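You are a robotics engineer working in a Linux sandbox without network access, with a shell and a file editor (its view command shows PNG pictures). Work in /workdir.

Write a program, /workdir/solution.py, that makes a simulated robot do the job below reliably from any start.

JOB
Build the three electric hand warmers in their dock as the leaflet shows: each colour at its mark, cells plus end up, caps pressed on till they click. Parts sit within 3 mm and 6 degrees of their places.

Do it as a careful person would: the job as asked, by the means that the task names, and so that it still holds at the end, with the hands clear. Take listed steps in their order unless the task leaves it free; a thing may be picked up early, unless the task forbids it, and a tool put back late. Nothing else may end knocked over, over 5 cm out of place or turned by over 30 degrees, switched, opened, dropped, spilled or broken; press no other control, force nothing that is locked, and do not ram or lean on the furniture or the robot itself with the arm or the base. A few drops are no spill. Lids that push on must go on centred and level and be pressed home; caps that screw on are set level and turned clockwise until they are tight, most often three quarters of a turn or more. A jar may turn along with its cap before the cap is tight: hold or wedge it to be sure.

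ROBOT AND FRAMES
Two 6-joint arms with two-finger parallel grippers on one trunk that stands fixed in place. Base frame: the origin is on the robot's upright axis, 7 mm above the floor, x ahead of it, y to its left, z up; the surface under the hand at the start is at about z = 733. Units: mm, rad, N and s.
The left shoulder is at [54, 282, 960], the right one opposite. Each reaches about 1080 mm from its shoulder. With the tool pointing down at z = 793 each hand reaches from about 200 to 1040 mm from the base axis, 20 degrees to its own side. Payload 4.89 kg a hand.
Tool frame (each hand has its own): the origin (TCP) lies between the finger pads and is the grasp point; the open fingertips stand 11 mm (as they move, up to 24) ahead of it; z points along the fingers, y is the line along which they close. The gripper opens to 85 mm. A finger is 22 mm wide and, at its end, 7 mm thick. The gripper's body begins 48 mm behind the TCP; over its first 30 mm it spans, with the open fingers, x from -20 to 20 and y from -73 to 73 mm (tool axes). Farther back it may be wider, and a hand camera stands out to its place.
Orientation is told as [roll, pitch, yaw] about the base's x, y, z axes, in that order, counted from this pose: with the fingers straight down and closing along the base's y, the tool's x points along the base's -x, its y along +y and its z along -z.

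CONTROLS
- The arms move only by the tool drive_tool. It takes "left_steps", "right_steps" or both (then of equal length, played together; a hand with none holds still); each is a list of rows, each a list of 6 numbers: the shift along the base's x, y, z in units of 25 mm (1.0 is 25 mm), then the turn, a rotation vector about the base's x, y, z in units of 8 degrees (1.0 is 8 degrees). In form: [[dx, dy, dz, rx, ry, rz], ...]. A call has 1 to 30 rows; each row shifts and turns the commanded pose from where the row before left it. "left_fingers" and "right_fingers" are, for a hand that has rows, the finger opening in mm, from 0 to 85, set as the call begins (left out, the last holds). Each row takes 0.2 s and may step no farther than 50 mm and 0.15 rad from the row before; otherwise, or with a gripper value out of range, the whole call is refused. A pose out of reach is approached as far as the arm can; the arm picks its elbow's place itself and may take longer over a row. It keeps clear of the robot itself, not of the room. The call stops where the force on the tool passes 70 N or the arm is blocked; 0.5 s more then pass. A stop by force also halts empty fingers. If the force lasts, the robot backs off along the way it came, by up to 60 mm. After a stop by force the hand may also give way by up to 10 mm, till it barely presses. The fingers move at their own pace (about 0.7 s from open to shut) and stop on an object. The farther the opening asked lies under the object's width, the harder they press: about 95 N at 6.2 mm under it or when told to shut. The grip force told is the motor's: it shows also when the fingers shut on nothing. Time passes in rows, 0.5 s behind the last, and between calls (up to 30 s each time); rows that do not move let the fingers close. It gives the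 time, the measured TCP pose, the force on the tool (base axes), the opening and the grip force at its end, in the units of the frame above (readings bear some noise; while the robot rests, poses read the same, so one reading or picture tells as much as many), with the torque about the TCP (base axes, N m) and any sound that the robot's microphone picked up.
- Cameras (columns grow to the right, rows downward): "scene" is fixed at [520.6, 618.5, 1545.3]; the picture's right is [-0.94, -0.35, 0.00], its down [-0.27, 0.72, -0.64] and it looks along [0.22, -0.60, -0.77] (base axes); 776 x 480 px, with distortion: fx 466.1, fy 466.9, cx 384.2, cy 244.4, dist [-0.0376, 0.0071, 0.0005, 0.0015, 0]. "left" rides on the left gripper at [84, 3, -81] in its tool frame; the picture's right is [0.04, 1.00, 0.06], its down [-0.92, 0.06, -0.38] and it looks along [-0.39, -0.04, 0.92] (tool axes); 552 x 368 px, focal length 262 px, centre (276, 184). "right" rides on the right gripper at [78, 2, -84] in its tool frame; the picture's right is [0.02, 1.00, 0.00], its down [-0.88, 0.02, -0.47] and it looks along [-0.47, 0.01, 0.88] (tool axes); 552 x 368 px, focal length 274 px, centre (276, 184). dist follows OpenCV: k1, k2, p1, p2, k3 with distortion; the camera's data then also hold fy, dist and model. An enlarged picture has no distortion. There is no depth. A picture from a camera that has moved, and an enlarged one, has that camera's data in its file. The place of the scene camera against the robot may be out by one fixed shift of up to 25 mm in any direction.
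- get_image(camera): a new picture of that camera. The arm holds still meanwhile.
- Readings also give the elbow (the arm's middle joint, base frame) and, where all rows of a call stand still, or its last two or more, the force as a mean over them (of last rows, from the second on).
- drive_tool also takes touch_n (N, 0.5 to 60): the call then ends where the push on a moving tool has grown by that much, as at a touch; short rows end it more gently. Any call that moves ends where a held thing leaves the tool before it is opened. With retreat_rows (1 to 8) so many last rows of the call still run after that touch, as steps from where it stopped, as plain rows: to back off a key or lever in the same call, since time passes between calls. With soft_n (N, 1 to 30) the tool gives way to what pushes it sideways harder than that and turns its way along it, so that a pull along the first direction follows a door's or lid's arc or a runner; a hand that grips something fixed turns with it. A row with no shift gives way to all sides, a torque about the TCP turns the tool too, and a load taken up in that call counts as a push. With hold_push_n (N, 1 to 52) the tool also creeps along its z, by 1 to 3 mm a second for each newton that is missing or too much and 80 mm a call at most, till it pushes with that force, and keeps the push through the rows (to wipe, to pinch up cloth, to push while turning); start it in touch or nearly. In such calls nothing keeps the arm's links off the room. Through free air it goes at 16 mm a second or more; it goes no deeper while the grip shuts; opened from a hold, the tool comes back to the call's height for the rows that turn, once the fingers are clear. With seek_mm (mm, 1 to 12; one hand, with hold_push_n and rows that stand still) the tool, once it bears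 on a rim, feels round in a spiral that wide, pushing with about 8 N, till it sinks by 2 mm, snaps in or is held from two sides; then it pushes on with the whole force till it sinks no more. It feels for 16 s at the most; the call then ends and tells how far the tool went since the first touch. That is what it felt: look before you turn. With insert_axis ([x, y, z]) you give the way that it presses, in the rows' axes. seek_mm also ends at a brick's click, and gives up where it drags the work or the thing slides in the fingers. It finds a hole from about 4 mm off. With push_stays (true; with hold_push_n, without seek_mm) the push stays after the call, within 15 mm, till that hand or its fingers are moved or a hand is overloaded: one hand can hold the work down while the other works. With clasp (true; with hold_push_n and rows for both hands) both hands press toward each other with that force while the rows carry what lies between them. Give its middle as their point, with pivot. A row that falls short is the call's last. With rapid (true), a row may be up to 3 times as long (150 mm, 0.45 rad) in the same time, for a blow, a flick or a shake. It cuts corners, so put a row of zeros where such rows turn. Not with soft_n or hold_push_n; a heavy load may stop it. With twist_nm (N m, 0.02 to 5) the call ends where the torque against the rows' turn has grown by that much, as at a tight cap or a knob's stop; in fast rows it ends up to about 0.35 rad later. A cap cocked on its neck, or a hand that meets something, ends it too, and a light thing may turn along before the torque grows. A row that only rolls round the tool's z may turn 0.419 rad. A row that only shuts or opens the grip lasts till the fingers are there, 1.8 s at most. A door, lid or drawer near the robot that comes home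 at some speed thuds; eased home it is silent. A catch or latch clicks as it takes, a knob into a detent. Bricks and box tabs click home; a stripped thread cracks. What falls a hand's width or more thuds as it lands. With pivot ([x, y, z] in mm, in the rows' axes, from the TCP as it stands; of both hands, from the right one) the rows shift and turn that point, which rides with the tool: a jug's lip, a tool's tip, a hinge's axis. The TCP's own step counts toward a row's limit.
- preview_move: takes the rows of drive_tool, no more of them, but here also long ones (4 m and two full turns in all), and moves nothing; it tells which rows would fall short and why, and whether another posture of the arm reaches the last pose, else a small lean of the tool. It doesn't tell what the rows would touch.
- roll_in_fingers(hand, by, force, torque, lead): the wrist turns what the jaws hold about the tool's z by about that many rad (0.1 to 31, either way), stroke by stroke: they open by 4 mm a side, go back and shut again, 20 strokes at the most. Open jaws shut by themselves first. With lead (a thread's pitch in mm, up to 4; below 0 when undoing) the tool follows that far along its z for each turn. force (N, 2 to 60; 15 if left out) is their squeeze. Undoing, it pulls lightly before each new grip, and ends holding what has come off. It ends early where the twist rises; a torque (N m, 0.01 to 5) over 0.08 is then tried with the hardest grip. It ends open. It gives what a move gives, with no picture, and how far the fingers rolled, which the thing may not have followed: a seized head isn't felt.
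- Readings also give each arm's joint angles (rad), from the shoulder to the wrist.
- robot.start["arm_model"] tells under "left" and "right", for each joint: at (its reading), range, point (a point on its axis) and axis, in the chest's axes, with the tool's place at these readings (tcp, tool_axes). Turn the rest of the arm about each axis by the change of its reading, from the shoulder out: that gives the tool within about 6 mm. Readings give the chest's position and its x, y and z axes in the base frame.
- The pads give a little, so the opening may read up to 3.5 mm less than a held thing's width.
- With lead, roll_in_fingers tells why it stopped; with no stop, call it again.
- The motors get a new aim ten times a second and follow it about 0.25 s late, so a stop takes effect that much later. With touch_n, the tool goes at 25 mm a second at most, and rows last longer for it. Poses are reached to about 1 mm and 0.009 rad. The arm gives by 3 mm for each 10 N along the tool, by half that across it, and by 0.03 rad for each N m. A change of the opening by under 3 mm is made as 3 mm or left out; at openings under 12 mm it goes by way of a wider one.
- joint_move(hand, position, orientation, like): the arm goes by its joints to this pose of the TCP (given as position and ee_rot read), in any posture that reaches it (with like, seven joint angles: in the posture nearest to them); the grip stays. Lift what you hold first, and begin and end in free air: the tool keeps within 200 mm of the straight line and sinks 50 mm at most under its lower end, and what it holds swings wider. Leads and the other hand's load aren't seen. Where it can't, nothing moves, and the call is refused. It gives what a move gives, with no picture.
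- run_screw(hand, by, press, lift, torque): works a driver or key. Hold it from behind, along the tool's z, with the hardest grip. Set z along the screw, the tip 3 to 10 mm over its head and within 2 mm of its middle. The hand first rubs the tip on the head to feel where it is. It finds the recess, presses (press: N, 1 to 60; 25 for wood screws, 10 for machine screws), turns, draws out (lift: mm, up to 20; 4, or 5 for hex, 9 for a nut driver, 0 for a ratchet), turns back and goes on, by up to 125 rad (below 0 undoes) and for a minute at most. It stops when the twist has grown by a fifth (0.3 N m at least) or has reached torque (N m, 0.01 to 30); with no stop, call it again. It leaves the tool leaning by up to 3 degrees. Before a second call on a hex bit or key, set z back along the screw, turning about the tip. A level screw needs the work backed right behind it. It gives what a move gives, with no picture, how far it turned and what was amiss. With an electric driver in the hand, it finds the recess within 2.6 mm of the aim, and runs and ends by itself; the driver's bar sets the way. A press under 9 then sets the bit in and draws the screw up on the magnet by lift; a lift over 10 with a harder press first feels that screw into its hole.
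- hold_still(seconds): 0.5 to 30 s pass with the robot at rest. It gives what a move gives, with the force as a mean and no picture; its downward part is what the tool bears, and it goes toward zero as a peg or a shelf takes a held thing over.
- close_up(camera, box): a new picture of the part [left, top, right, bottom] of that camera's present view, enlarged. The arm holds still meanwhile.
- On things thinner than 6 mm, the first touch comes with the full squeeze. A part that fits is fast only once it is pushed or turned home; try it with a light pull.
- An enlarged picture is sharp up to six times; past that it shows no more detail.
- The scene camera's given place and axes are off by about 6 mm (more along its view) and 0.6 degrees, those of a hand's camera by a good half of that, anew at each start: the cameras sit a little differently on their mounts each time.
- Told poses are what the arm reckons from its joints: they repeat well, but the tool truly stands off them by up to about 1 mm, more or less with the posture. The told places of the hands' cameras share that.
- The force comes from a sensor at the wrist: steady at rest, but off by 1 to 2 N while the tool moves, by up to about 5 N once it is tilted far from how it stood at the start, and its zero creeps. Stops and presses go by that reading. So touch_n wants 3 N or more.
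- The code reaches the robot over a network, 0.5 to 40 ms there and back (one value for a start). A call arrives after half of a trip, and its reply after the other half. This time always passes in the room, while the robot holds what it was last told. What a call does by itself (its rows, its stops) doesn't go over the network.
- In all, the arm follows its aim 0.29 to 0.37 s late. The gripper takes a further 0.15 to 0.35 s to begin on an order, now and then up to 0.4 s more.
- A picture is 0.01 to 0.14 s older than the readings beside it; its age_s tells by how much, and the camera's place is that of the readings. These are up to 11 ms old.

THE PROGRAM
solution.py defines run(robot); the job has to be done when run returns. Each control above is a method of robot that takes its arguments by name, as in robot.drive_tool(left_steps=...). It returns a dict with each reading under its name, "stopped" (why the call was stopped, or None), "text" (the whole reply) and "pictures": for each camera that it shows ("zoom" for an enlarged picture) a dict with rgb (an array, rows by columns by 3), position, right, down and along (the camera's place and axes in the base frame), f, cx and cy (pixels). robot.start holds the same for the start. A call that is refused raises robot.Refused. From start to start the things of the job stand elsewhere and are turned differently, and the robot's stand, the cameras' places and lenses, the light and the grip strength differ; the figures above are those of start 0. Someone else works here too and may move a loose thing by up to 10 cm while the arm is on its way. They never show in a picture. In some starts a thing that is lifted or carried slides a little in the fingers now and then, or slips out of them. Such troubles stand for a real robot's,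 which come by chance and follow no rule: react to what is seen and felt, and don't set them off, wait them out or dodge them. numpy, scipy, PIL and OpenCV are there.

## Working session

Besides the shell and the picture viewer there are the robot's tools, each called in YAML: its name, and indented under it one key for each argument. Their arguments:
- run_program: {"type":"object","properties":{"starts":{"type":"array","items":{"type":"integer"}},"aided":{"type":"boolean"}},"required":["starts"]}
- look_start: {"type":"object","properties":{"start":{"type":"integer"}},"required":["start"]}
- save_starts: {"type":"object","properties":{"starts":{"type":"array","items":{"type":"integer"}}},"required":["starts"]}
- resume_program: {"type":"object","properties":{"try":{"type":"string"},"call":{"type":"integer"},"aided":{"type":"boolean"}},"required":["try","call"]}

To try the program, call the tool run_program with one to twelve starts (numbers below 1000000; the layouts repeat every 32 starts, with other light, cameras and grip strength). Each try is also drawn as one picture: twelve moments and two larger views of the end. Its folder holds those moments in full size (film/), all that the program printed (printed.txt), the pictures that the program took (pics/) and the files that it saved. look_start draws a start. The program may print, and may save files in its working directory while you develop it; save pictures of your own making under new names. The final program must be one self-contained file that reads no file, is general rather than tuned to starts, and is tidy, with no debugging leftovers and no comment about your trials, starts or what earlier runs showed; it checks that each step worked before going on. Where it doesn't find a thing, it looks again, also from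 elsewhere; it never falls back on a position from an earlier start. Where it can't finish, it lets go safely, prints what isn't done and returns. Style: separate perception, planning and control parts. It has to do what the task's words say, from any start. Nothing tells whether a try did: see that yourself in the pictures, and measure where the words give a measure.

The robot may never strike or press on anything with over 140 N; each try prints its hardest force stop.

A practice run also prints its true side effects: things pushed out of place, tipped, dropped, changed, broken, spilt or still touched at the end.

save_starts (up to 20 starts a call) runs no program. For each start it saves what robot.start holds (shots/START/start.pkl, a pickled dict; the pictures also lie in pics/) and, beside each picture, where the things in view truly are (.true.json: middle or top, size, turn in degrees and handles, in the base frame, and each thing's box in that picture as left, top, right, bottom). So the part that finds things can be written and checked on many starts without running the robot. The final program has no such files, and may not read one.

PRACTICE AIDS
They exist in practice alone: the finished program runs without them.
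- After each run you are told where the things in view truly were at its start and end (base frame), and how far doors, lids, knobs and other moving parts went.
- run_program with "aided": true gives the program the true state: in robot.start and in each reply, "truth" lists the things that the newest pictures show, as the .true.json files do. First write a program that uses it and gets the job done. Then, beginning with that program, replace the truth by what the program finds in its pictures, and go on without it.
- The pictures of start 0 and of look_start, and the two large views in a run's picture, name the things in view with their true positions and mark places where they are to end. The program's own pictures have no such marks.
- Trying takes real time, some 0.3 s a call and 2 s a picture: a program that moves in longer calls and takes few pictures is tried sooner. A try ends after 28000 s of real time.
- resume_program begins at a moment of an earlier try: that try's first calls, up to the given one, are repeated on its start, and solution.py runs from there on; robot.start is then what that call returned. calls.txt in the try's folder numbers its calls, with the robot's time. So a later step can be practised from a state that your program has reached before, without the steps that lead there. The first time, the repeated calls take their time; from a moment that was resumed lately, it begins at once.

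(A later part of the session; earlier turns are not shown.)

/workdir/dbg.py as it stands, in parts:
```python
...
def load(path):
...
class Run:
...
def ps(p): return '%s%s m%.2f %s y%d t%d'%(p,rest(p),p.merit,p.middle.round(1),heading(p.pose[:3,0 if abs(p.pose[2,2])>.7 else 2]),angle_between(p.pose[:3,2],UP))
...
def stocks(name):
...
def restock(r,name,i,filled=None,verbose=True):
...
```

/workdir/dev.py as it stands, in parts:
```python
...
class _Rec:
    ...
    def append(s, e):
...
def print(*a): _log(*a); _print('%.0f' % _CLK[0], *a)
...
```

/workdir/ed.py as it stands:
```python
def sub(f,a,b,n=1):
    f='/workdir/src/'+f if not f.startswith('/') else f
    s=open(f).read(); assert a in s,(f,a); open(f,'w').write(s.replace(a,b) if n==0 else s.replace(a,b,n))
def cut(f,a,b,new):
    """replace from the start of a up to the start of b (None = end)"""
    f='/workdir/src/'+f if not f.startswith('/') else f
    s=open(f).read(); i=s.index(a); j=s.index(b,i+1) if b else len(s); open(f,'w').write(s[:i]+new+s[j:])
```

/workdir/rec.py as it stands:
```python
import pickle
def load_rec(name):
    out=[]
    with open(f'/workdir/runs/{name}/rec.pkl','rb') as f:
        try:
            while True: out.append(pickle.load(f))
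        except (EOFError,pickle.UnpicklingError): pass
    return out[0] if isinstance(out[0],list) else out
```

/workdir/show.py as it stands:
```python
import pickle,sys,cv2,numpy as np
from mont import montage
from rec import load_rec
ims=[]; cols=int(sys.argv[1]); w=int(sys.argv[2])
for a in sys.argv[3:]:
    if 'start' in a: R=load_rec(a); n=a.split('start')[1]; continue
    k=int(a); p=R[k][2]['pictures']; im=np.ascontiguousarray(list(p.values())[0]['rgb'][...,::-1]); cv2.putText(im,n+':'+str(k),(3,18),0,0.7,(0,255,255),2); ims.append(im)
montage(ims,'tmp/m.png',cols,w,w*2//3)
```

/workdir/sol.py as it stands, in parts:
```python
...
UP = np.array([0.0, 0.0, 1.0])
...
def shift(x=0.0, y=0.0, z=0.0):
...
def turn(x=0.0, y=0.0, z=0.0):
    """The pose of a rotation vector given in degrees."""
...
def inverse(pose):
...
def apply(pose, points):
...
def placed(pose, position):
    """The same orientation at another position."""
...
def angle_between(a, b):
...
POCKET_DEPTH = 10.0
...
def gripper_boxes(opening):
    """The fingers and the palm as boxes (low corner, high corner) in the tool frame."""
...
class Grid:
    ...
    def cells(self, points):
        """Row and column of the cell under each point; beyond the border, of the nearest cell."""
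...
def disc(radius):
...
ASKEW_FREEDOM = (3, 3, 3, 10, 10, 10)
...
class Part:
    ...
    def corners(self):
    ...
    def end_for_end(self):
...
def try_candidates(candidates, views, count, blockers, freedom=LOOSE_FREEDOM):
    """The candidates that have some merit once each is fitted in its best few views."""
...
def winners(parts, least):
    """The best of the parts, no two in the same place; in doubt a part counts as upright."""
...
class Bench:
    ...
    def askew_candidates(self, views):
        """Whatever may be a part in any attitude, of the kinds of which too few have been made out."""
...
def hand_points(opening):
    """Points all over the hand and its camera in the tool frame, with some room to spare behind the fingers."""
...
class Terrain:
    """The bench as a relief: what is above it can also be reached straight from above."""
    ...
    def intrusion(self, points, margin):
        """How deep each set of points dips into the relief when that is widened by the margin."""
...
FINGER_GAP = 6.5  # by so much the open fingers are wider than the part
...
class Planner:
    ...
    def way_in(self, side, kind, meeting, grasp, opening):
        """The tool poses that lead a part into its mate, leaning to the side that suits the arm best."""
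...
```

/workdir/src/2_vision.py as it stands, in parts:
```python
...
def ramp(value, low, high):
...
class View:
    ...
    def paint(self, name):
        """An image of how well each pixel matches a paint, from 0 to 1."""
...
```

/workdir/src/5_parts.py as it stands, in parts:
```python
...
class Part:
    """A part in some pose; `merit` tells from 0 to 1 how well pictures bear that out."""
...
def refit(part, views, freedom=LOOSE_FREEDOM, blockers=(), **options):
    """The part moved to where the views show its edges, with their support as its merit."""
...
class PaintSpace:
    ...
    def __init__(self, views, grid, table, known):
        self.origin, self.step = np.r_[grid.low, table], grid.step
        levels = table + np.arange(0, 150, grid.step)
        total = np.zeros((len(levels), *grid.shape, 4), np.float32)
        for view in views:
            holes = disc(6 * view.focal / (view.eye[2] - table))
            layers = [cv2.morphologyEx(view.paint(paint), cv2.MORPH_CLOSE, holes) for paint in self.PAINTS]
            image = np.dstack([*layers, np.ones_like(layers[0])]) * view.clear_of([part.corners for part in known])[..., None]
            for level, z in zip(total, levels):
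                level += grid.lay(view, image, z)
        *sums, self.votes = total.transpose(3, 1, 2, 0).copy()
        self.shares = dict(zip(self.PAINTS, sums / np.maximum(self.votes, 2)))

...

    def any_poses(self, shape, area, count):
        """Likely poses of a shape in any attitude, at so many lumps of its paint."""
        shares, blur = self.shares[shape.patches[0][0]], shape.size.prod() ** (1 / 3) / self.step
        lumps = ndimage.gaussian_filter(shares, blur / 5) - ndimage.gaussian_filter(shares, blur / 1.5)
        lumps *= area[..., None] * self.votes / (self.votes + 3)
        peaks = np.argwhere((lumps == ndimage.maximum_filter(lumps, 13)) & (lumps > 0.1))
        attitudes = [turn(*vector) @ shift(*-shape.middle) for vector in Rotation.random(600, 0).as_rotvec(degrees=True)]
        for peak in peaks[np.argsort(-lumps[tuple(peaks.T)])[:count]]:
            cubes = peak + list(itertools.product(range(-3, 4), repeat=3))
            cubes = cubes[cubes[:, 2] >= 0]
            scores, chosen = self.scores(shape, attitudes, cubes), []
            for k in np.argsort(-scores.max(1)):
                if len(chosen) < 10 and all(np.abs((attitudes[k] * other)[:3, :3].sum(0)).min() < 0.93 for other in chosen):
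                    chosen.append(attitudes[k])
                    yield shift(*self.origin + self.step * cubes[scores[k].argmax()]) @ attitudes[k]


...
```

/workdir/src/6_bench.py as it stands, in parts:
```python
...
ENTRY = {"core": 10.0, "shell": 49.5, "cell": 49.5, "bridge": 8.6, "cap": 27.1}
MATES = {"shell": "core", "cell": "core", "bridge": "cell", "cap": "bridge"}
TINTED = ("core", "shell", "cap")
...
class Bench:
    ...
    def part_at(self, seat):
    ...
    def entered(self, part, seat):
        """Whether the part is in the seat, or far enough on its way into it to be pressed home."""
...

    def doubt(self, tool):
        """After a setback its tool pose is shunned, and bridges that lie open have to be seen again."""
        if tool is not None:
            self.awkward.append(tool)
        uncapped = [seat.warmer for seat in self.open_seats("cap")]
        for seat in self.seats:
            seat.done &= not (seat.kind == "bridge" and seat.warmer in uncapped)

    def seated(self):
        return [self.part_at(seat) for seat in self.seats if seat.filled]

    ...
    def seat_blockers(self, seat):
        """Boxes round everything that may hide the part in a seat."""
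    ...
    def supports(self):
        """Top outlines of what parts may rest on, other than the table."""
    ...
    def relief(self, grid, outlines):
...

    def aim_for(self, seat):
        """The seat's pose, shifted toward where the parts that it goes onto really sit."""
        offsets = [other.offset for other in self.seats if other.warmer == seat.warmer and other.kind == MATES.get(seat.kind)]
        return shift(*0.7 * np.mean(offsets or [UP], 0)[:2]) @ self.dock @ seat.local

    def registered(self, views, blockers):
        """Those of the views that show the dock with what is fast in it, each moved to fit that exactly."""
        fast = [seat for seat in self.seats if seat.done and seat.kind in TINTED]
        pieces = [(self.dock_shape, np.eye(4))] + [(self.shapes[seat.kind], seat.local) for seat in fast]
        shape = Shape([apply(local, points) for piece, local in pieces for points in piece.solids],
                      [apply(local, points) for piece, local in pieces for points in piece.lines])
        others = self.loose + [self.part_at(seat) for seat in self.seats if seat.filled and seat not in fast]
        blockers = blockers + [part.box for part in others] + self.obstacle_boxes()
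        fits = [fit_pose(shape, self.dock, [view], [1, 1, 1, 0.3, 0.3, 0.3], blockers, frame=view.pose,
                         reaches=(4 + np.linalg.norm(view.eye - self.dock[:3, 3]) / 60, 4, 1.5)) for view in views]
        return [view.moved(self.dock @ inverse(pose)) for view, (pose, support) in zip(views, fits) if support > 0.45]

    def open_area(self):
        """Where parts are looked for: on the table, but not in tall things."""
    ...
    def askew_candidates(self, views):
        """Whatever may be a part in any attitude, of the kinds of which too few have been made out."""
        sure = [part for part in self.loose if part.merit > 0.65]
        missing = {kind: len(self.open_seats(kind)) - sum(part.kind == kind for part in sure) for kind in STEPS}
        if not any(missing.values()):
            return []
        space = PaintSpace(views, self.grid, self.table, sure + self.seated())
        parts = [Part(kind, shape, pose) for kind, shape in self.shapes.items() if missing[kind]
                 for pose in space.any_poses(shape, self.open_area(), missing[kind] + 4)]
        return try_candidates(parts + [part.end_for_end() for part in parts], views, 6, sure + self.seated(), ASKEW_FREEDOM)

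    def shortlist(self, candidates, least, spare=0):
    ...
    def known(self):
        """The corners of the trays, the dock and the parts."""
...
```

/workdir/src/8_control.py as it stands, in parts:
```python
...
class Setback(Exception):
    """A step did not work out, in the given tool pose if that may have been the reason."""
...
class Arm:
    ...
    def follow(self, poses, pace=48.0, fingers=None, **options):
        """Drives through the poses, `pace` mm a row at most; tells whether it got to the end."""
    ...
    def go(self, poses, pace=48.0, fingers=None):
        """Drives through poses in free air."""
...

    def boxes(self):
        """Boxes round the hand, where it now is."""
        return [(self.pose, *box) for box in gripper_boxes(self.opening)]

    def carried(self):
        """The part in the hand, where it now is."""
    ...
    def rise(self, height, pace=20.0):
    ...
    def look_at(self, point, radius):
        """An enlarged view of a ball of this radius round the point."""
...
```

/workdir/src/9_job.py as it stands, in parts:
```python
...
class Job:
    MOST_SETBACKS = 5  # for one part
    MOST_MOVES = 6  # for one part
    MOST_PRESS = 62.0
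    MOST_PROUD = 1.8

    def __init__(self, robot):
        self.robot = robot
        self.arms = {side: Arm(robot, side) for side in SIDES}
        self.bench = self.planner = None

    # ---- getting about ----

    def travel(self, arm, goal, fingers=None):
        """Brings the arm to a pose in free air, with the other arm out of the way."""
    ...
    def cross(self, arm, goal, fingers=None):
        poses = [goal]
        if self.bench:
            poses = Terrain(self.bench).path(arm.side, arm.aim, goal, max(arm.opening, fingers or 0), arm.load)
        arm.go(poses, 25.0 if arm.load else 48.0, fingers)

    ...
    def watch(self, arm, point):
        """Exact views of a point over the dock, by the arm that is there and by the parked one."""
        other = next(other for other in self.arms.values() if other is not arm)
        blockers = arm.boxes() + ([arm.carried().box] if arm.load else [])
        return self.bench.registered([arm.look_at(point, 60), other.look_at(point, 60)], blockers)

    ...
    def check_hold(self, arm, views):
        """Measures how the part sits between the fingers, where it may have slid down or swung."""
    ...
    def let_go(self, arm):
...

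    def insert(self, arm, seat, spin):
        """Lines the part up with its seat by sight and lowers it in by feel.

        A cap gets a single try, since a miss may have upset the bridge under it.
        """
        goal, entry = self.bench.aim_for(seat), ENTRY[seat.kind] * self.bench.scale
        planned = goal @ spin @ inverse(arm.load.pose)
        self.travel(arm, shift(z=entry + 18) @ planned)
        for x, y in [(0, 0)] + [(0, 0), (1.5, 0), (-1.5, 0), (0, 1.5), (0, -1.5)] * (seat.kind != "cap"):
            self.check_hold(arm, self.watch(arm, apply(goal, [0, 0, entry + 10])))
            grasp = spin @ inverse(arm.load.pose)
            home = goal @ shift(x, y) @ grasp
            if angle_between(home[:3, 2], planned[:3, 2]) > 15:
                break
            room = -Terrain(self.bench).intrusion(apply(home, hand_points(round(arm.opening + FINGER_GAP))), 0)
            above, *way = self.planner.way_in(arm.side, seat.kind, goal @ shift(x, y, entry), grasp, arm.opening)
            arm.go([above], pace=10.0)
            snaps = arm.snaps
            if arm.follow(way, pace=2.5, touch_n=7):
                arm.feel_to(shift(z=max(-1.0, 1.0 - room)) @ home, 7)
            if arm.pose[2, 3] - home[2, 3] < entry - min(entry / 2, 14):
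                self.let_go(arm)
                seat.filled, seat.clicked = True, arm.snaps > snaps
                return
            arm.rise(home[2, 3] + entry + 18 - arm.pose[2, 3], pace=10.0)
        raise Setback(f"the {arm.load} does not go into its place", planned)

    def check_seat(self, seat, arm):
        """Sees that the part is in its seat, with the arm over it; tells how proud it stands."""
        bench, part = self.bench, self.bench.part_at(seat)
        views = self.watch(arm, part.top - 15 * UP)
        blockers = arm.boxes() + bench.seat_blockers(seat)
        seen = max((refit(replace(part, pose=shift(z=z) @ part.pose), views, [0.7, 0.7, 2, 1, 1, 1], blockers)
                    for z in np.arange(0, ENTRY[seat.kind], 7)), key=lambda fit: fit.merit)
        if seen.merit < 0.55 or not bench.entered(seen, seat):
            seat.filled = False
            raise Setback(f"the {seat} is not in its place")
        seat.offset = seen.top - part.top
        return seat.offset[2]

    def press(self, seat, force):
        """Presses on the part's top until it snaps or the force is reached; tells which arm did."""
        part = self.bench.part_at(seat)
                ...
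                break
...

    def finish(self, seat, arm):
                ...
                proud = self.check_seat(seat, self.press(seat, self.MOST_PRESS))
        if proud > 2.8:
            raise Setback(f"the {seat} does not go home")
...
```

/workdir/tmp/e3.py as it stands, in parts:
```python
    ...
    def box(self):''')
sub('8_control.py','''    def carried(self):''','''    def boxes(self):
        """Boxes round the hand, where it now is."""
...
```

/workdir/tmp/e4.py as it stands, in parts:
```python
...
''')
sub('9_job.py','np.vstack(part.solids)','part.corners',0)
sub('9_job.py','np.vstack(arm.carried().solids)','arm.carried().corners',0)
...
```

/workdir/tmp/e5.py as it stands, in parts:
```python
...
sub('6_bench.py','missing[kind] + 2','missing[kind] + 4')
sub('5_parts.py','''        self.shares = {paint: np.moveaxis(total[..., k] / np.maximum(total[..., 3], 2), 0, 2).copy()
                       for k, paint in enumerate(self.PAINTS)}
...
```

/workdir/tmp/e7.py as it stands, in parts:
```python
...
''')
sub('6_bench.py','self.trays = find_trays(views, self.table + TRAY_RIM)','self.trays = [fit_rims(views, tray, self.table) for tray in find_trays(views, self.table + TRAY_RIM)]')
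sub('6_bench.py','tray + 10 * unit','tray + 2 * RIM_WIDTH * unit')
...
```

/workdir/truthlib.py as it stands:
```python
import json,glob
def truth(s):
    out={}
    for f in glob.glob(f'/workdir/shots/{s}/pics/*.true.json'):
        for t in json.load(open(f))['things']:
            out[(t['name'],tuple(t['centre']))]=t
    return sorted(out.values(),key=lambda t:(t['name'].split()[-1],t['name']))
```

View /workdir/runs/017_start5/film.png

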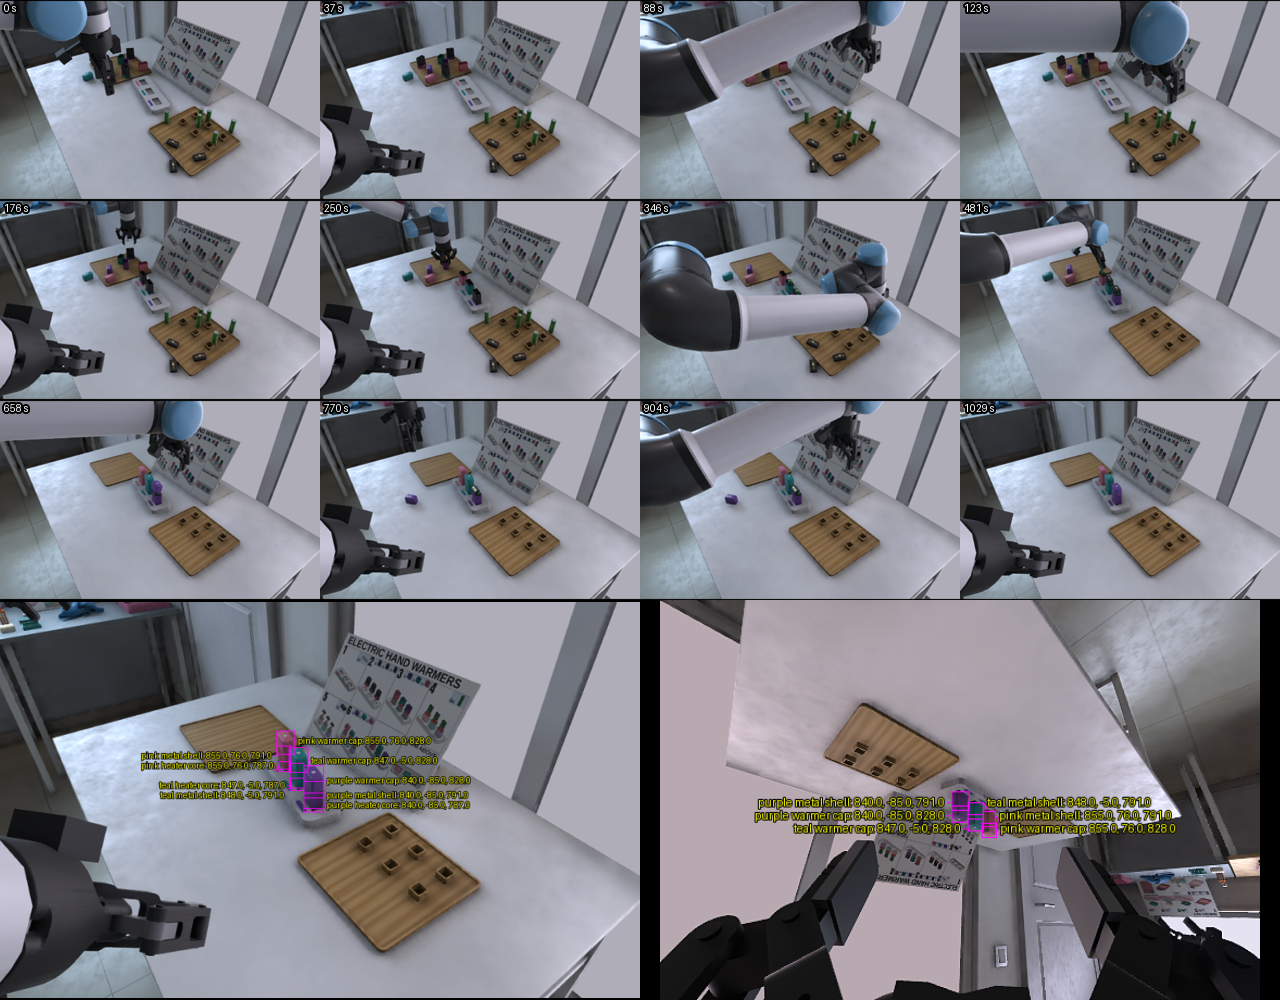

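```bash
cd /workdir && python3 show.py 4 390 017_start5 427 428 434 435 504 505 512 513 584 585 741 742; grep -h "SEAT\|MOVE" runs/017_start5/log.txt | cut -c1-150 | awk '/MOVE/{m=$0} /SEAT/{if (m ~ /purple w|purple/) print substr(m,1,40), $0}'; grep -h -B1 "SEAT" runs/017_*/log.txt | grep "fit.* cap" | awk '{print $6,$8,$9,$10,$11,$12,$13,$14,$15}' | tr '\n' ';'
```

```text
 172.4 MOVE #162 ('purple coreU m0.80 [9  194.6    SEAT [-0.3 -0.4  0.4]
 241.8 MOVE #207 ('purple shellU m0.95 [  266.3    SEAT [-0.4  0.6 -0. ]
 266.3 MOVE #222 ('cellU m0.91 [ 817.6 -  292.9    SEAT [-0.6  0.  -0. ]
 315.8 MOVE #253 ('cellU m0.95 [ 912.7 -  336.7    SEAT [ 0.5 -0.2 -0.1]
 408.2 MOVE #314 ('bridgeU m0.94 [ 827.1  430.4    SEAT [-0.4  0.2  0.4]
 561.7 MOVE #420 ('purple capU m0.87 [75  674.8    SEAT [ 0.1 -0.   1.7]
 966.8 MOVE #727 ('bridgeU m0.94 [833.3   985.7    SEAT [0.3 0.8 0.5]
 985.7 MOVE #742 ('purple capU m0.96 [60 1007.0    SEAT [0.1 0.3 1.1]
 985.7 MOVE #742 ('purple capU m0.96 [60 1023.2    SEAT [ 0.1 -0.   0. ]
m0.83 [-0.3 -0.3 -5.7] [ 0.4 -0.1 -0.3] ;m0.71 [ 0.1 0.1 -7.1] [-0.4 1.1 -0.9] ;m0.83 [ 0.7 0.1 -5.6] [ 0.1 0.5 -0.7];m0.71 [ 0.6 0.3 -7.3] [ 0.2 -0.7 -0.7];m0.30 [-0. -0.1 -2.2] [-0.2 0.3 -0.8]  ;m0.81 [ 0.1 0.3 -6.6] [-0.8 1.4 0.6] ;m0.82 [-0.4 -0.1 -5.9] [ 0.4 -0.8 -0.2] ;m0.70 [ 0.3 -0.4 -7.1] [0.2 0.4 0.2] ;m0.32 [0.2 0.8 3. ] [ 0.9 -2. -0.8];m0.74 [ 0.3 0.4 -7. ] [-0.3 0.6 -0.6];m0.82 [ 0.1 1.1 -5.7] [-0.5 0.1 -0. ];m0.78 [-0. 0.4 -6.6] [-0.4 1.1 0.3]  ;m0.84 [ 0.1 -0.4 -6. ] [0.2 0. 0.;m0.76 [-0. -0. -6.8] [-0.3 0.3 0.9]  ;m0.86 [-0.4 -0.3 -6.1] [ 0.4 0.5 -0.5] ;m0.36 [-0.7 -0.1 -1. ] [-0.2 -0.2 -1. ];m0.91 [ 1.7 0.1 -8.3] [ 0.5 0.8 -0.7];m0.81 [ 0.5 0.1 -6.7] [-0.1 0.3 0.4] ;m0.32 [-0.6 0. 0.7] [ 0.6 0. -0.7] ;m0.30 [-0.3 -0.2 0.1] [ 0.1 -0.4 0.5] ;m0.32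 [-0. 0.1 -6.1] [-0. 0.1 -0. ] ;m0.73 [ 0.3 -0.1 -6.7] [ 0.3 0.3 -0.3];m0.78 [-0.2 0.1 -5.9] [ 0.3 1. -0. ];m0.67 [-0. 0.3 -6.8] [0.3 1. 0. ] ;m0.85 [ 0.2 0.7 -6.1] [-1.1 -1.1 0.1] ;m0.68 [ 0.8 -0.2 -7. ] [-0. -0.3 -0.;m0.89 [-0.7 -0.1 -5.6] [ 0.6 1. -0. ];m0.86 [-0.5 0.1 -6.8] [ 0.4 0.6 -0.1] ;m0.89 [-0.6 -0.9 -5.6] [ 0.1 1.2 -0.3] ;m0.75 [-0.2 -0.8 -6.8] [-0.2 -0.3 0.3]  ;m0.30 [-0.4 0.3 -2.4] [-0.6 -0.3 -0.3]  ;m0.78 [ 0. 0. -7.2] [0.5 0.4 0.5] ;m0.93 [ 0.3 0. -5.6] [ 0.4 -0.1 -0.3];m0.85 [ 0.3 0. -6.9] [ 0.4 0.5 -0.3];m0.90 [ 0.2 0.2 -5.9] [-0.2 -0.3 0.1] ;m0.84 [-0.1 0.2 -7. ] [0.8 0.8 0.1] ;
```

View /workdir/tmp/m.png

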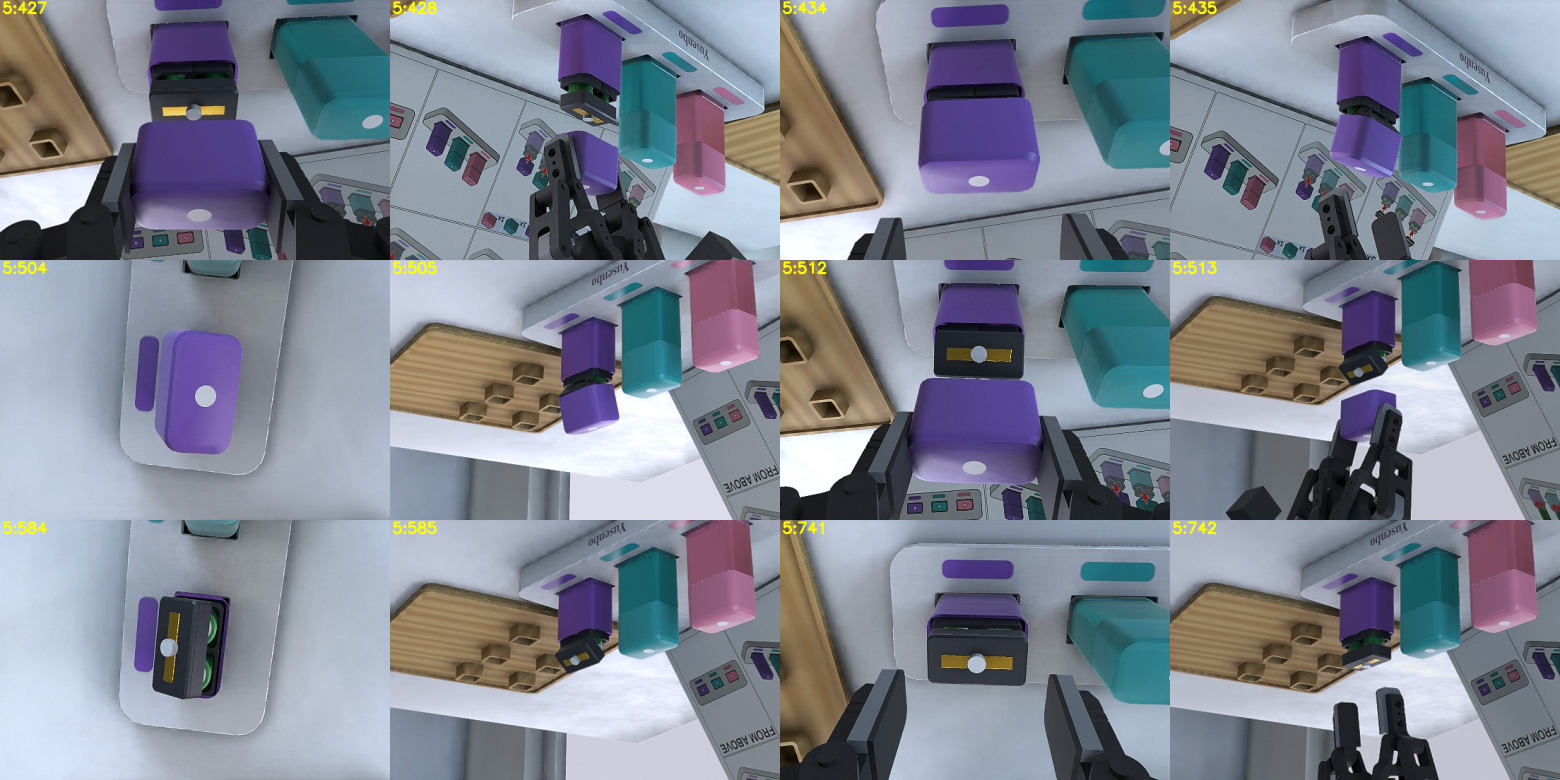

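```bash
cd /workdir && sed -n 120,260p src/2_vision.py; cat > tmp/t32.py <<'E'
from dbg import *
name='017_start5'; r=Run(name); print([s[0] for s in stocks(name)])
for i in (3,4):
    b=restock(r,name,i); b.loose=[p for p in b.loose if p.kind=='cap']
    c=b.askew_candidates(r.ov); print([ps(p) for p in winners(c,.3)]); print([ps(p) for p in c if np.linalg.norm(p.middle-[833,-84,830])<20])
E
./py tmp/t32.py
```

```text
        hue, saturation, value = cv2.split(cv2.cvtColor(rgb, cv2.COLOR_RGB2HSV))
        value = value / np.percentile(value[::4, ::4], 80)
        coloured = ramp(saturation, 0.16, 0.3) * ramp(saturation * value, 0.05, 0.1)
        images = {paint: coloured * ramp((high - low) / 2 - np.abs(wrapped(hue - (low + high) / 2)), -5, 5)
                  for paint, (low, high) in HUES.items()}
        images["dark"] = ramp(value, 0.65, 0.45) * (1 - coloured)
        images["pale"] = ramp(value, 0.45, 0.65) * (1 - coloured)
        images["not pale"], images["not green"] = 1 - images["pale"], 1 - images["green"]
        return {paint: (255 * image).astype(np.uint8) for paint, image in images.items()}

    def paint(self, name):
        """An image of how well each pixel matches a paint, from 0 to 1."""
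        return self.paints[name].astype(np.float32) / 255


def best_views(views, point, count=6):
    """The views that show the point in the finest detail."""
    showing = [view for view in views if view.frames(point, 15) and view.shows(point[None])[0]]
    return sorted(showing, key=lambda view: -view.detail_at(point))[:count]


@dataclass
class Edges:
    """Points on a shape's visible edges, each with the picture's edges found across it.

    The search line of a point has PLACES places.  `pull` tells by how many places the
    point moves along that line for each mm that it is shifted, and `swell` the same for each
    mm by which outlines look too wide.  `strength` is above zero at the places where the
    picture has an edge, and `offset` tells exactly where that lies.
    """
    PLACES = 33
    points: np.ndarray
    pull: np.ndarray
    swell: np.ndarray
    strength: np.ndarray
    offset: np.ndarray

    @staticmethod
    def joined(many):
        return Edges(*(np.concatenate([vars(one)[name] for one in many]) for name in vars(many[0])))

    def slopes(self, frame):
        """Places moved for each mm and degree of a nudge in the given frame, and for each mm of swell."""
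        pull = self.pull @ frame[:3, :3]
        return np.c_[pull, np.radians(np.cross(apply(inverse(frame), self.points), pull)), self.swell]

    def attraction(self, blur):
        """For each place: how much edge lies near it, and where."""
        places = np.arange(self.PLACES)
        kernel = np.exp(-0.5 * ((places[:, None] - places) / blur) ** 2)
        near = self.strength @ kernel
        return near, (self.strength * self.offset) @ kernel / (near + 1e-9)

    def support(self):
        """The share of the points that lie on an edge."""
        if not len(self.points):
            return 0.0
        return float((self.strength * ramp(np.abs(self.offset), 3.0, 1.5)).max(1).mean())


def find_edges(shape, pose, view, reach, blockers=()):
    """Searches the picture up to `reach` mm to each side of the shape's visible edges."""
    eye = apply(inverse(pose), view.eye)
    pixel = np.linalg.norm(eye - shape.middle) / view.focal
    outlines = [points[cv2.convexHull(view.project(apply(pose, points)).astype(np.float32), returnPoints=False)[:, 0]]
                for points in shape.solids]
    samples = [spread(outline, max(2.5 * pixel, 2.0)) for outline in outlines + shape.lines]
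    points, tangents = (np.vstack(column) for column in zip(*samples))
    on_outline = np.arange(len(points)) < sum(len(sample[0]) for sample in samples[:len(outlines)])
    keep = ~shape.hides(points, eye)
    keep[keep] = view.shows(apply(pose, points[keep]), blockers)
    points, tangents = apply(pose, points[keep]), tangents[keep] @ pose[:3, :3].T
    if not len(points):
        return Edges(points, points, np.zeros(0), *np.zeros((2, 0, Edges.PLACES)))

    pixels = view.project(points)
    motion = np.stack([view.project(points + 0.01 * axis) - pixels for axis in np.eye(3)], 1) * 100
    along = unit(np.einsum("nij,ni->nj", motion, tangents))
    across = np.c_[along[:, 1], -along[:, 0]]
    half = Edges.PLACES // 2
    step = max(reach / pixel / half, 0.5)
    line = pixels[:, None] + across[:, None] * step * np.arange(-half - 2, half + 3)[:, None]
    before, middle, after = (look_up(view.tones, line + side * 1.2 * along[:, None]) for side in (-1, 0, 1))
    tones = (before + middle + after) / 3
    contrast = np.linalg.norm(tones[:, 2:] - tones[:, :-2], axis=2) / np.sqrt(2 * step)
    slanted = np.linalg.norm(after - before, axis=2)[:, 2:-2] / 2.4
    left, here, right = contrast[:, :-2], contrast[:, 1:-1], contrast[:, 2:]
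    strength = ((here > left) & (here >= right)) * ramp(here - slanted, 4, 14)
    offset = np.arange(-half, half + 1) + (0.5 * (left - right) / np.minimum(left - 2 * here + right, -1e-6)).clip(-1, 1)
    return Edges(points, np.einsum("nij,nj->ni", motion, across) / step, on_outline[keep] / (pixel * step), strength, offset)


def settle(edges, slopes, stiffness, rest, starts, blurs):
    """Lets each start slide onto the nearest edges against springs to `rest`; gives the best end."""
    rows = np.arange(len(slopes))
    products = (slopes[:, :, None] * slopes[:, None, :]).reshape(len(slopes), -1)
    moves = starts

    def places():
        return np.clip(np.rint(moves @ slopes.T).astype(int) + Edges.PLACES // 2, 0, Edges.PLACES - 1)

    for blur in blurs:
        near, target = edges.attraction(blur)
        trust = near / (near + 0.3) / (4 * blur ** 2)
        for _ in range(3):
            at = places()
            weights = trust[rows, at]
            normal = (weights @ products).reshape(len(moves), len(rest), -1) + np.diag(stiffness)
            force = (weights * target[rows, at]) @ slopes + stiffness * rest
            moves = np.linalg.solve(normal, force[..., None])[..., 0]
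    merit = np.log1p(near[rows, places()] / 0.3).sum(1) / 4 - 0.5 * (moves - rest) ** 2 @ stiffness
    return moves[merit.argmax()]


def fit_pose(shape, pose, views, freedom, blockers=(), frame=None, reaches=(8, 3, 1.5)):
    """Moves a shape onto the edges in the views; gives its pose and the edges' support.

    `freedom` tells how far the pose may be out, in mm and degrees along the axes of
    `frame`, which are those of the base at the shape's middle unless given.
    """
    frame = shift(*apply(pose, shape.middle)) if frame is None else frame
    freedom = np.r_[np.maximum(freedom, 1e-3), SWELL]
    local = inverse(frame) @ pose
    moved = np.eye(4)
    scatter = np.random.default_rng(0).normal(size=(40, 7)) * freedom
    scatter[0] = 0
    for reach in reaches:
        found = [find_edges(shape, frame @ moved @ local, view, reach, blockers) for view in views]
        if sum(len(edges.points) for edges in found) < 12:
            return pose, 0.0
        edges = Edges.joined(found)
        starts, blurs = (scatter[:1], (1.5, 1.0)) if reach == reaches[-1] else (scatter * reach / reaches[0], (3, 1.5))
        rest = np.r_[-as_vector(moved), 0]
        moved = moved @ nudge(settle(edges, edges.slopes(frame @ moved), freedom ** -2.0, rest, starts, blurs))
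    pose = frame @ moved @ local
    return pose, Edges.joined([find_edges(shape, pose, view, 4, blockers) for view in views]).support()
[131, 502, 581, 659, 727]
017_start5 3 resting_candidates 10 short 1 -> 1 of 2 3.8s | odd: [] | spare: []
017_start5 3 askew_candidates 51 short 2 -> 2 of 2 6.6s | odd: ['bridgeD m0.58 [1045.2 -159.8  802.8] y-73 t155'] | spare: ['bridgeN m0.51 [1013.6   35.   793.7] y65 t103']
['bridgeD m0.71 [1048.5 -159.9  798.3] y95 t160', 'bridgeN m0.51 [1013.6   35.   793.7] y65 t103', 'bridgeD m0.45 [1035.5  -52.2  785.6] y-96 t165', 'bridgeN m0.44 [1030.7  -20.2  801. ] y159 t111', 'bridgeB m0.43 [1010.2  152.2  809.1] y6 t92']
[]
017_start5 4 resting_candidates 7 short 1 -> 1 of 2 3.9s | odd: [] | spare: []
017_start5 4 askew_candidates 50 short 2 -> 2 of 2 5.6s | odd: ['bridgeU m0.94 [833.3 -83.8 830.3] y84 t40'] | spare: ['bridgeD m0.73 [1047.9 -160.1  798.7] y95 t160']
['bridgeU m0.86 [833.4 -83.7 830.2] y84 t39', 'bridgeD m0.73 [1047.9 -160.1  798.7] y95 t160', 'bridgeD m0.46 [1034.   -51.7  790.9] y-92 t159', 'bridgeN m0.41 [1007.5  168.5  805.1] y-10 t104', 'bridgeD m0.37 [1029.2  -20.4  812.1] y-120 t144']
['bridgeU m0.86 [833.4 -83.7 830.2] y84 t39', 'bridgeB m0.52 [832.9 -85.4 831. ] y-6 t106', 'bridgeN m0.31 [830.1 -89.7 824.8] y1 t102', 'bridgeN m0.35 [834.8 -83.7 831.7] y175 t60', 'bridgeD m0.81 [836.1 -84.1 826.8] y84 t141', 'bridgeB m0.50 [832.8 -85.4 832.1] y0 t103', 'bridgeB m0.35 [831.  -86.5 826.5] y-4 t106', 'bridgeN m0.32 [836.9 -89.9 833.3] y14 t121', 'bridgeD m0.46 [832.1 -87.8 828.8] y-74 t144', 'bridgeD m0.50 [838.2 -86.7 831.8] y73 t136', 'bridgeD m0.69 [834.8 -83.9 825.7] y86 t164']
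```

```bash
cd /workdir && python3 - <<'E'
from ed import *
cut('2_vision.py','        """The share of the points that lie on an edge."""','def find_edges','''        """The share of the points that lie on an edge; a mere few points bear out little."""
        return float((self.strength * ramp(np.abs(self.offset), 3.0, 1.5)).max(1).sum() / max(len(self.points), 40))


''')
sub('5_parts.py','''    def any_poses(self, shape, area, count):
        """Likely poses of a shape in any attitude, at so many lumps of its paint."""''','''    def any_poses(self, shape, floor, area, count):
        """Likely poses of a shape in any attitude, at so many lumps of its paint near enough to the floor."""''')
sub('5_parts.py','''        peaks = np.argwhere((lumps == ndimage.maximum_filter(lumps, 13)) & (lumps > 0.1))
''','''        borne = self.levels < cv2.dilate(floor, disc(4))[..., None] + shape.size.max() / 2 + 10
        peaks = np.argwhere((lumps == ndimage.maximum_filter(lumps, 13)) & (lumps > 0.1) & borne)
''')
sub('5_parts.py','''        levels = table + np.arange(0, 150, grid.step)
        total = np.zeros((len(levels),''','''        self.levels = table + np.arange(0, 150, grid.step)
        total = np.zeros((len(self.levels),''')
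sub('5_parts.py','zip(total, levels)','zip(total, self.levels)')
sub('6_bench.py','''        parts = [Part(kind, shape, pose) for kind, shape in self.shapes.items() if missing[kind]
                 for pose in space.any_poses(shape, self.open_area(), missing[kind] + 4)]''','''        floor = self.relief(self.grid, self.known())
        parts = [Part(kind, shape, pose) for kind, shape in self.shapes.items() if missing[kind]
                 for pose in space.any_poses(shape, floor, self.open_area(), missing[kind] + 5)]''')
cut('6_bench.py','    def doubt(self','    def seated(self','')
sub('6_bench.py','MATES = {"shell": "core",','MATES = {"core": "dock", "shell": "core",')
cut('6_bench.py','    def aim_for(self','    def registered(self','''    def fellows(self, seat, kind):
        """The seats of some kind in the same warmer."""
        return [other for other in self.seats if other.warmer == seat.warmer and other.kind == kind]

    def aim_for(self, seat, kind):
        """The seat's pose, shifted toward where its warmer's parts of that kind really sit."""
        offsets = [other.offset for other in self.fellows(seat, kind) if other.done]
        return shift(*0.7 * np.mean(offsets or [UP], 0)[:2]) @ self.dock @ seat.local

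''')
cut('9_job.py','    def insert(self','    def press(self','''    def insert(self, arm, seat, spin):
        """Lines the part up with its seat by sight and lowers it in by feel."""
        bench, entry = self.bench, ENTRY[seat.kind] * self.bench.scale
        home = bench.aim_for(seat, "core")
        planned = home @ spin @ inverse(arm.load.pose)
        self.travel(arm, shift(z=entry + 18) @ planned)
        for x, y in self.TRIES:
            views = self.watch(arm, apply(home, [0, 0, entry + 10]))
            self.check_hold(arm, views)
            if seat.kind == "cap":
                self.check_bridge(*bench.fellows(seat, "bridge"), arm, views)
            grasp = spin @ inverse(arm.load.pose)
            if angle_between((home @ grasp)[:3, 2], planned[:3, 2]) > 15:
                break
            meeting = bench.aim_for(seat, MATES[seat.kind]) @ shift(x, y, entry)
            above, *way = self.planner.way_in(arm.side, seat.kind, meeting, grasp, arm.opening)
            arm.go([above], pace=10.0)
            snaps = arm.snaps
            if arm.follow(way, pace=2.5, touch_n=7):
                self.lower(arm, home, grasp)
            height = arm.carried().pose[2, 3] - home[2, 3]
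            if height < entry - min(entry / 2, 14):
                self.let_go(arm)
                seat.filled, seat.clicked = True, arm.snaps > snaps
                return
            arm.rise(entry + 18 - height, pace=10.0)
        raise Setback(f"the {arm.load} does not go into its place", planned)

    def lower(self, arm, home, grasp):
        """Lowers an entered part as far as the hand has room; where it catches, it is eased to each side in turn."""
        room = -Terrain(self.bench).intrusion(apply(home @ grasp, hand_points(round(arm.opening + FINGER_GAP))), 0)
        mouth = home[2, 3] + ENTRY[arm.load.kind] * self.bench.scale
        for x, y in self.TRIES:
            tool = home @ shift(x, y, max(-1.0, 1.0 - room)) @ grasp
            eased = placed(tool, [*tool[:2, 3], arm.pose[2, 3] + 2])
            arrived = arm.follow([eased, tool], pace=2.5, touch_n=7)
            if arrived or not home[2, 3] + 3.4 < arm.carried().pose[2, 3] < mouth - 8:
                return

    def check_bridge(self, seat, arm, views):
        """Sees that a bridge, which lies loose on its cells, is still in place before it is covered."""
        seat.done = False
        if self.check_seat(seat, arm, views) > self.TOLERANCE:
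            raise Setback(f"the {seat} has lifted")
        seat.done = True

    def check_seat(self, seat, arm, views=None):
        """Sees that the part is in its seat, with the arm over it; tells how proud it stands."""
        bench, part = self.bench, self.bench.part_at(seat)
        views = views or self.watch(arm, part.top - 15 * UP)
        blockers = arm.boxes(load=True) + bench.seat_blockers(seat)
        seen = max((refit(replace(part, pose=shift(z=z) @ part.pose), views, [0.7, 0.7, 2, 1, 1, 1], blockers)
                    for z in np.arange(0, ENTRY[seat.kind], 7)), key=lambda fit: fit.merit)
        if seen.merit < 0.55 or not bench.entered(seen, seat):
            seat.filled = False
            raise Setback(f"the {seat} is not in its place")
        seat.offset = seen.top - part.top
        return seat.offset[2]

''')
sub('9_job.py','''        blockers = arm.boxes() + ([arm.carried().box] if arm.load else [])
        return self.bench.registered([arm.look_at(point, 60), other.look_at(point, 60)], blockers)''','''        return self.bench.registered([arm.look_at(point, 60), other.look_at(point, 60)], arm.boxes(load=True))''')
sub('8_control.py','''    def boxes(self):
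        """Boxes round the hand, where it now is."""
        return [(self.pose, *box) for box in gripper_boxes(self.opening)]''','''    def boxes(self, load=False):
        """Boxes round the hand where it now is, and round its load if that is asked for."""
        hand = [(self.pose, *box) for box in gripper_boxes(self.opening)]
        return hand + ([self.carried().box] if load and self.load else [])''')
sub('9_job.py','''    MOST_PROUD = 1.8
''','''    MOST_PROUD = 1.8  # a part that stands higher is pressed
    TOLERANCE = 2.8
    TRIES = ((0, 0), (0, 0), (0, 1.3), (0, -1.3), (1.3, 0), (-1.3, 0))  # sideways offsets
''')
sub('9_job.py','if proud > 2.8:','if proud > self.TOLERANCE:')
sub('9_job.py','''                if self.bench:
                    self.bench.doubt(getattr(setback, "tool", None))
''','''                if getattr(setback, "tool", None) is not None:
                    self.bench.awkward.append(setback.tool)
''')
E
./py tmp/t32.py | cut -c1-330
```

```text
[131, 502, 581, 659, 727]
017_start5 3 resting_candidates 9 short 1 -> 1 of 2 3.6s | odd: [] | spare: []
017_start5 3 askew_candidates 25 short 2 -> 2 of 2 5.8s | odd: ['bridgeU m0.84 [833.6 -83.8 830.2] y84 t39'] | spare: ['bridgeB m0.55 [859.7 -10.  770.1] y-7 t99']
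['bridgeU m0.84 [833.5 -83.7 829.9] y84 t39', 'bridgeB m0.55 [859.7 -10.  770.1] y-7 t99', 'bridgeB m0.54 [851.8 -84.6 765.3] y-5 t94', 'bridgeN m0.45 [865.8  65.5 771.9] y-6 t92']
['bridgeB m0.46 [833.8 -86.7 827.9] y-11 t107', 'bridgeU m0.84 [833.5 -83.7 829.9] y84 t39', 'bridgeB m0.54 [827.3 -84.9 824.5] y176 t97', 'bridgeN m0.42 [828.6 -88.5 832.7] y168 t91', 'bridgeU m0.84 [833.5 -83.7 829.9] y84 t40', 'bridgeN m0.31 [836.  -91.2 828.7] y19 t121', 'bridgeN m0.31 [828.  -89.3 829.3] y5 t104', 'bridgeD 
017_start5 4 resting_candidates 6 short 1 -> 1 of 2 3.6s | odd: [] | spare: []
017_start5 4 askew_candidates 25 short 2 -> 2 of 2 5.6s | odd: ['bridgeU m0.94 [833.3 -83.8 830.3] y84 t40'] | spare: ['bridgeN m0.60 [852.7 -89.  770.3] y-5 t103']
['bridgeU m0.86 [833.4 -83.7 830.2] y84 t39', 'bridgeN m0.60 [852.7 -89.  770.3] y-5 t103', 'bridgeB m0.52 [858.3  -9.2 763.6] y-6 t101', 'bridgeB m0.51 [866.1  71.  771.3] y-7 t93']
['bridgeU m0.86 [833.4 -83.7 830.2] y84 t39', 'bridgeB m0.52 [832.9 -85.4 831. ] y-6 t106', 'bridgeN m0.31 [830.1 -89.7 824.8] y1 t102', 'bridgeN m0.35 [834.8 -83.7 831.7] y175 t60', 'bridgeD m0.81 [836.1 -84.1 826.8] y84 t141', 'bridgeB m0.50 [832.8 -85.4 832.1] y0 t103', 'bridgeB m0.35 [831.  -86.5 826.5] y-4 t106', 'bridgeN m
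```

```bash
cd /workdir && python3 - <<'E'
from ed import *
sub('9_job.py','''            eased = placed(tool, [*tool[:2, 3], arm.pose[2, 3] + 2])
            arrived = arm.follow([eased, tool], pace=2.5, touch_n=7)
            if arrived or not home[2, 3] + 3.4 < arm.carried().pose[2, 3] < mouth - 8:
                return
''','''            arrived = arm.follow([shift(z=arm.aim[2, 3] - tool[2, 3]) @ tool, tool], pace=2.5, touch_n=7)
            if arrived or not home[2, 3] + 3.4 < arm.carried().pose[2, 3] < mouth - 8:
                return
            arm.rise(3)
''')
sub('6_bench.py','''        return try_candidates(parts + [part.end_for_end() for part in parts], views, 6, sure + self.seated(), ASKEW_FREEDOM)
''','''        parts = try_candidates(parts + [part.end_for_end() for part in parts], views, 6, sure + self.seated(), ASKEW_FREEDOM)
        return [part for part in parts if not self.sunk(part)]

    def sunk(self, part):
        """Whether the part would reach into the table, a tray or the dock, as only a shadow can."""
        floor = cv2.erode(self.relief(self.grid, self.supports()), disc(1))
        return (floor[self.grid.cells(part.corners)] - part.corners[:, 2]).max() > 4 + POCKET_DEPTH * (part.kind == "core")
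''')
E
./py tmp/t32.py | grep askew | cut -c1-250; python3 build.py dev.py; ./lg 017_start12 150 282 180 | grep -v " reg "
```

```text
017_start5 3 askew_candidates 13 short 1 -> 2 of 2 5.6s | odd: ['bridgeU m0.84 [833.6 -83.8 830.2] y84 t39'] | spare: []
017_start5 4 askew_candidates 11 short 1 -> 2 of 2 5.4s | odd: ['bridgeU m0.94 [833.3 -83.8 830.3] y84 t40'] | spare: []
 155.3 fit #151 core 2 m0.77 d [-0.2 -0.2 0.3] [ 0.1 0.5 -0. ]
 155.3 fit #151 core 2 m0.77 d [-0.2 -0.2 -6.7] [ 0. 0.5 -0. ]
 155.3 SEAT [ 0.1 -0.2 0.3]
 155.3 MOVE #151 ('purple coreU m0.80 [885. 437.9 769.2] y154 t0', 'left', 'cost 1.8 w 24.9 tilt 16', 'core of the purple warmer') cpu 0.1
 158.2 fit #153 core 1 m0.93 d [0.3 0. 0.3] [ 0. -0.1 0. ]
 165.5 #157 l [882.8 390.8 861. ] F [-1.3 -0.3 -0.2] op 19.5 0.2 ['row 6 (left hand): the held thing left the tool; the commanded pose is now the measured one']
 165.5 Setback: the purple core slipped out of the fingers.
 224.3 resting_candidates 69 cpu 7.0
 248.5 askew_candidates 13 cpu 4.3
 263.7 stock #263 16 of 16 110000000000000000 
 263.7 MOVE #263 ('purple coreU m0.81 [885.9 436.5 768.8] y154 t0', 'left', 'cost 1.8 w 24.9 tilt 16', 'core of the purple warmer') cpu 0.1
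 269.1 fit #265 core 1 m0.94 d [ 0. -0.1 0.5] [ 0.2 0. -0. ]
 278.4 #269 l [889.1 148.8 828.7] F [-1. 0.2 0.1] op 15.2 0.0 ['row 17 (left hand): the held thing left the tool; the commanded pose is now the measured one']
 278.4 Setback: the purple core slipped out of the fingers.
```

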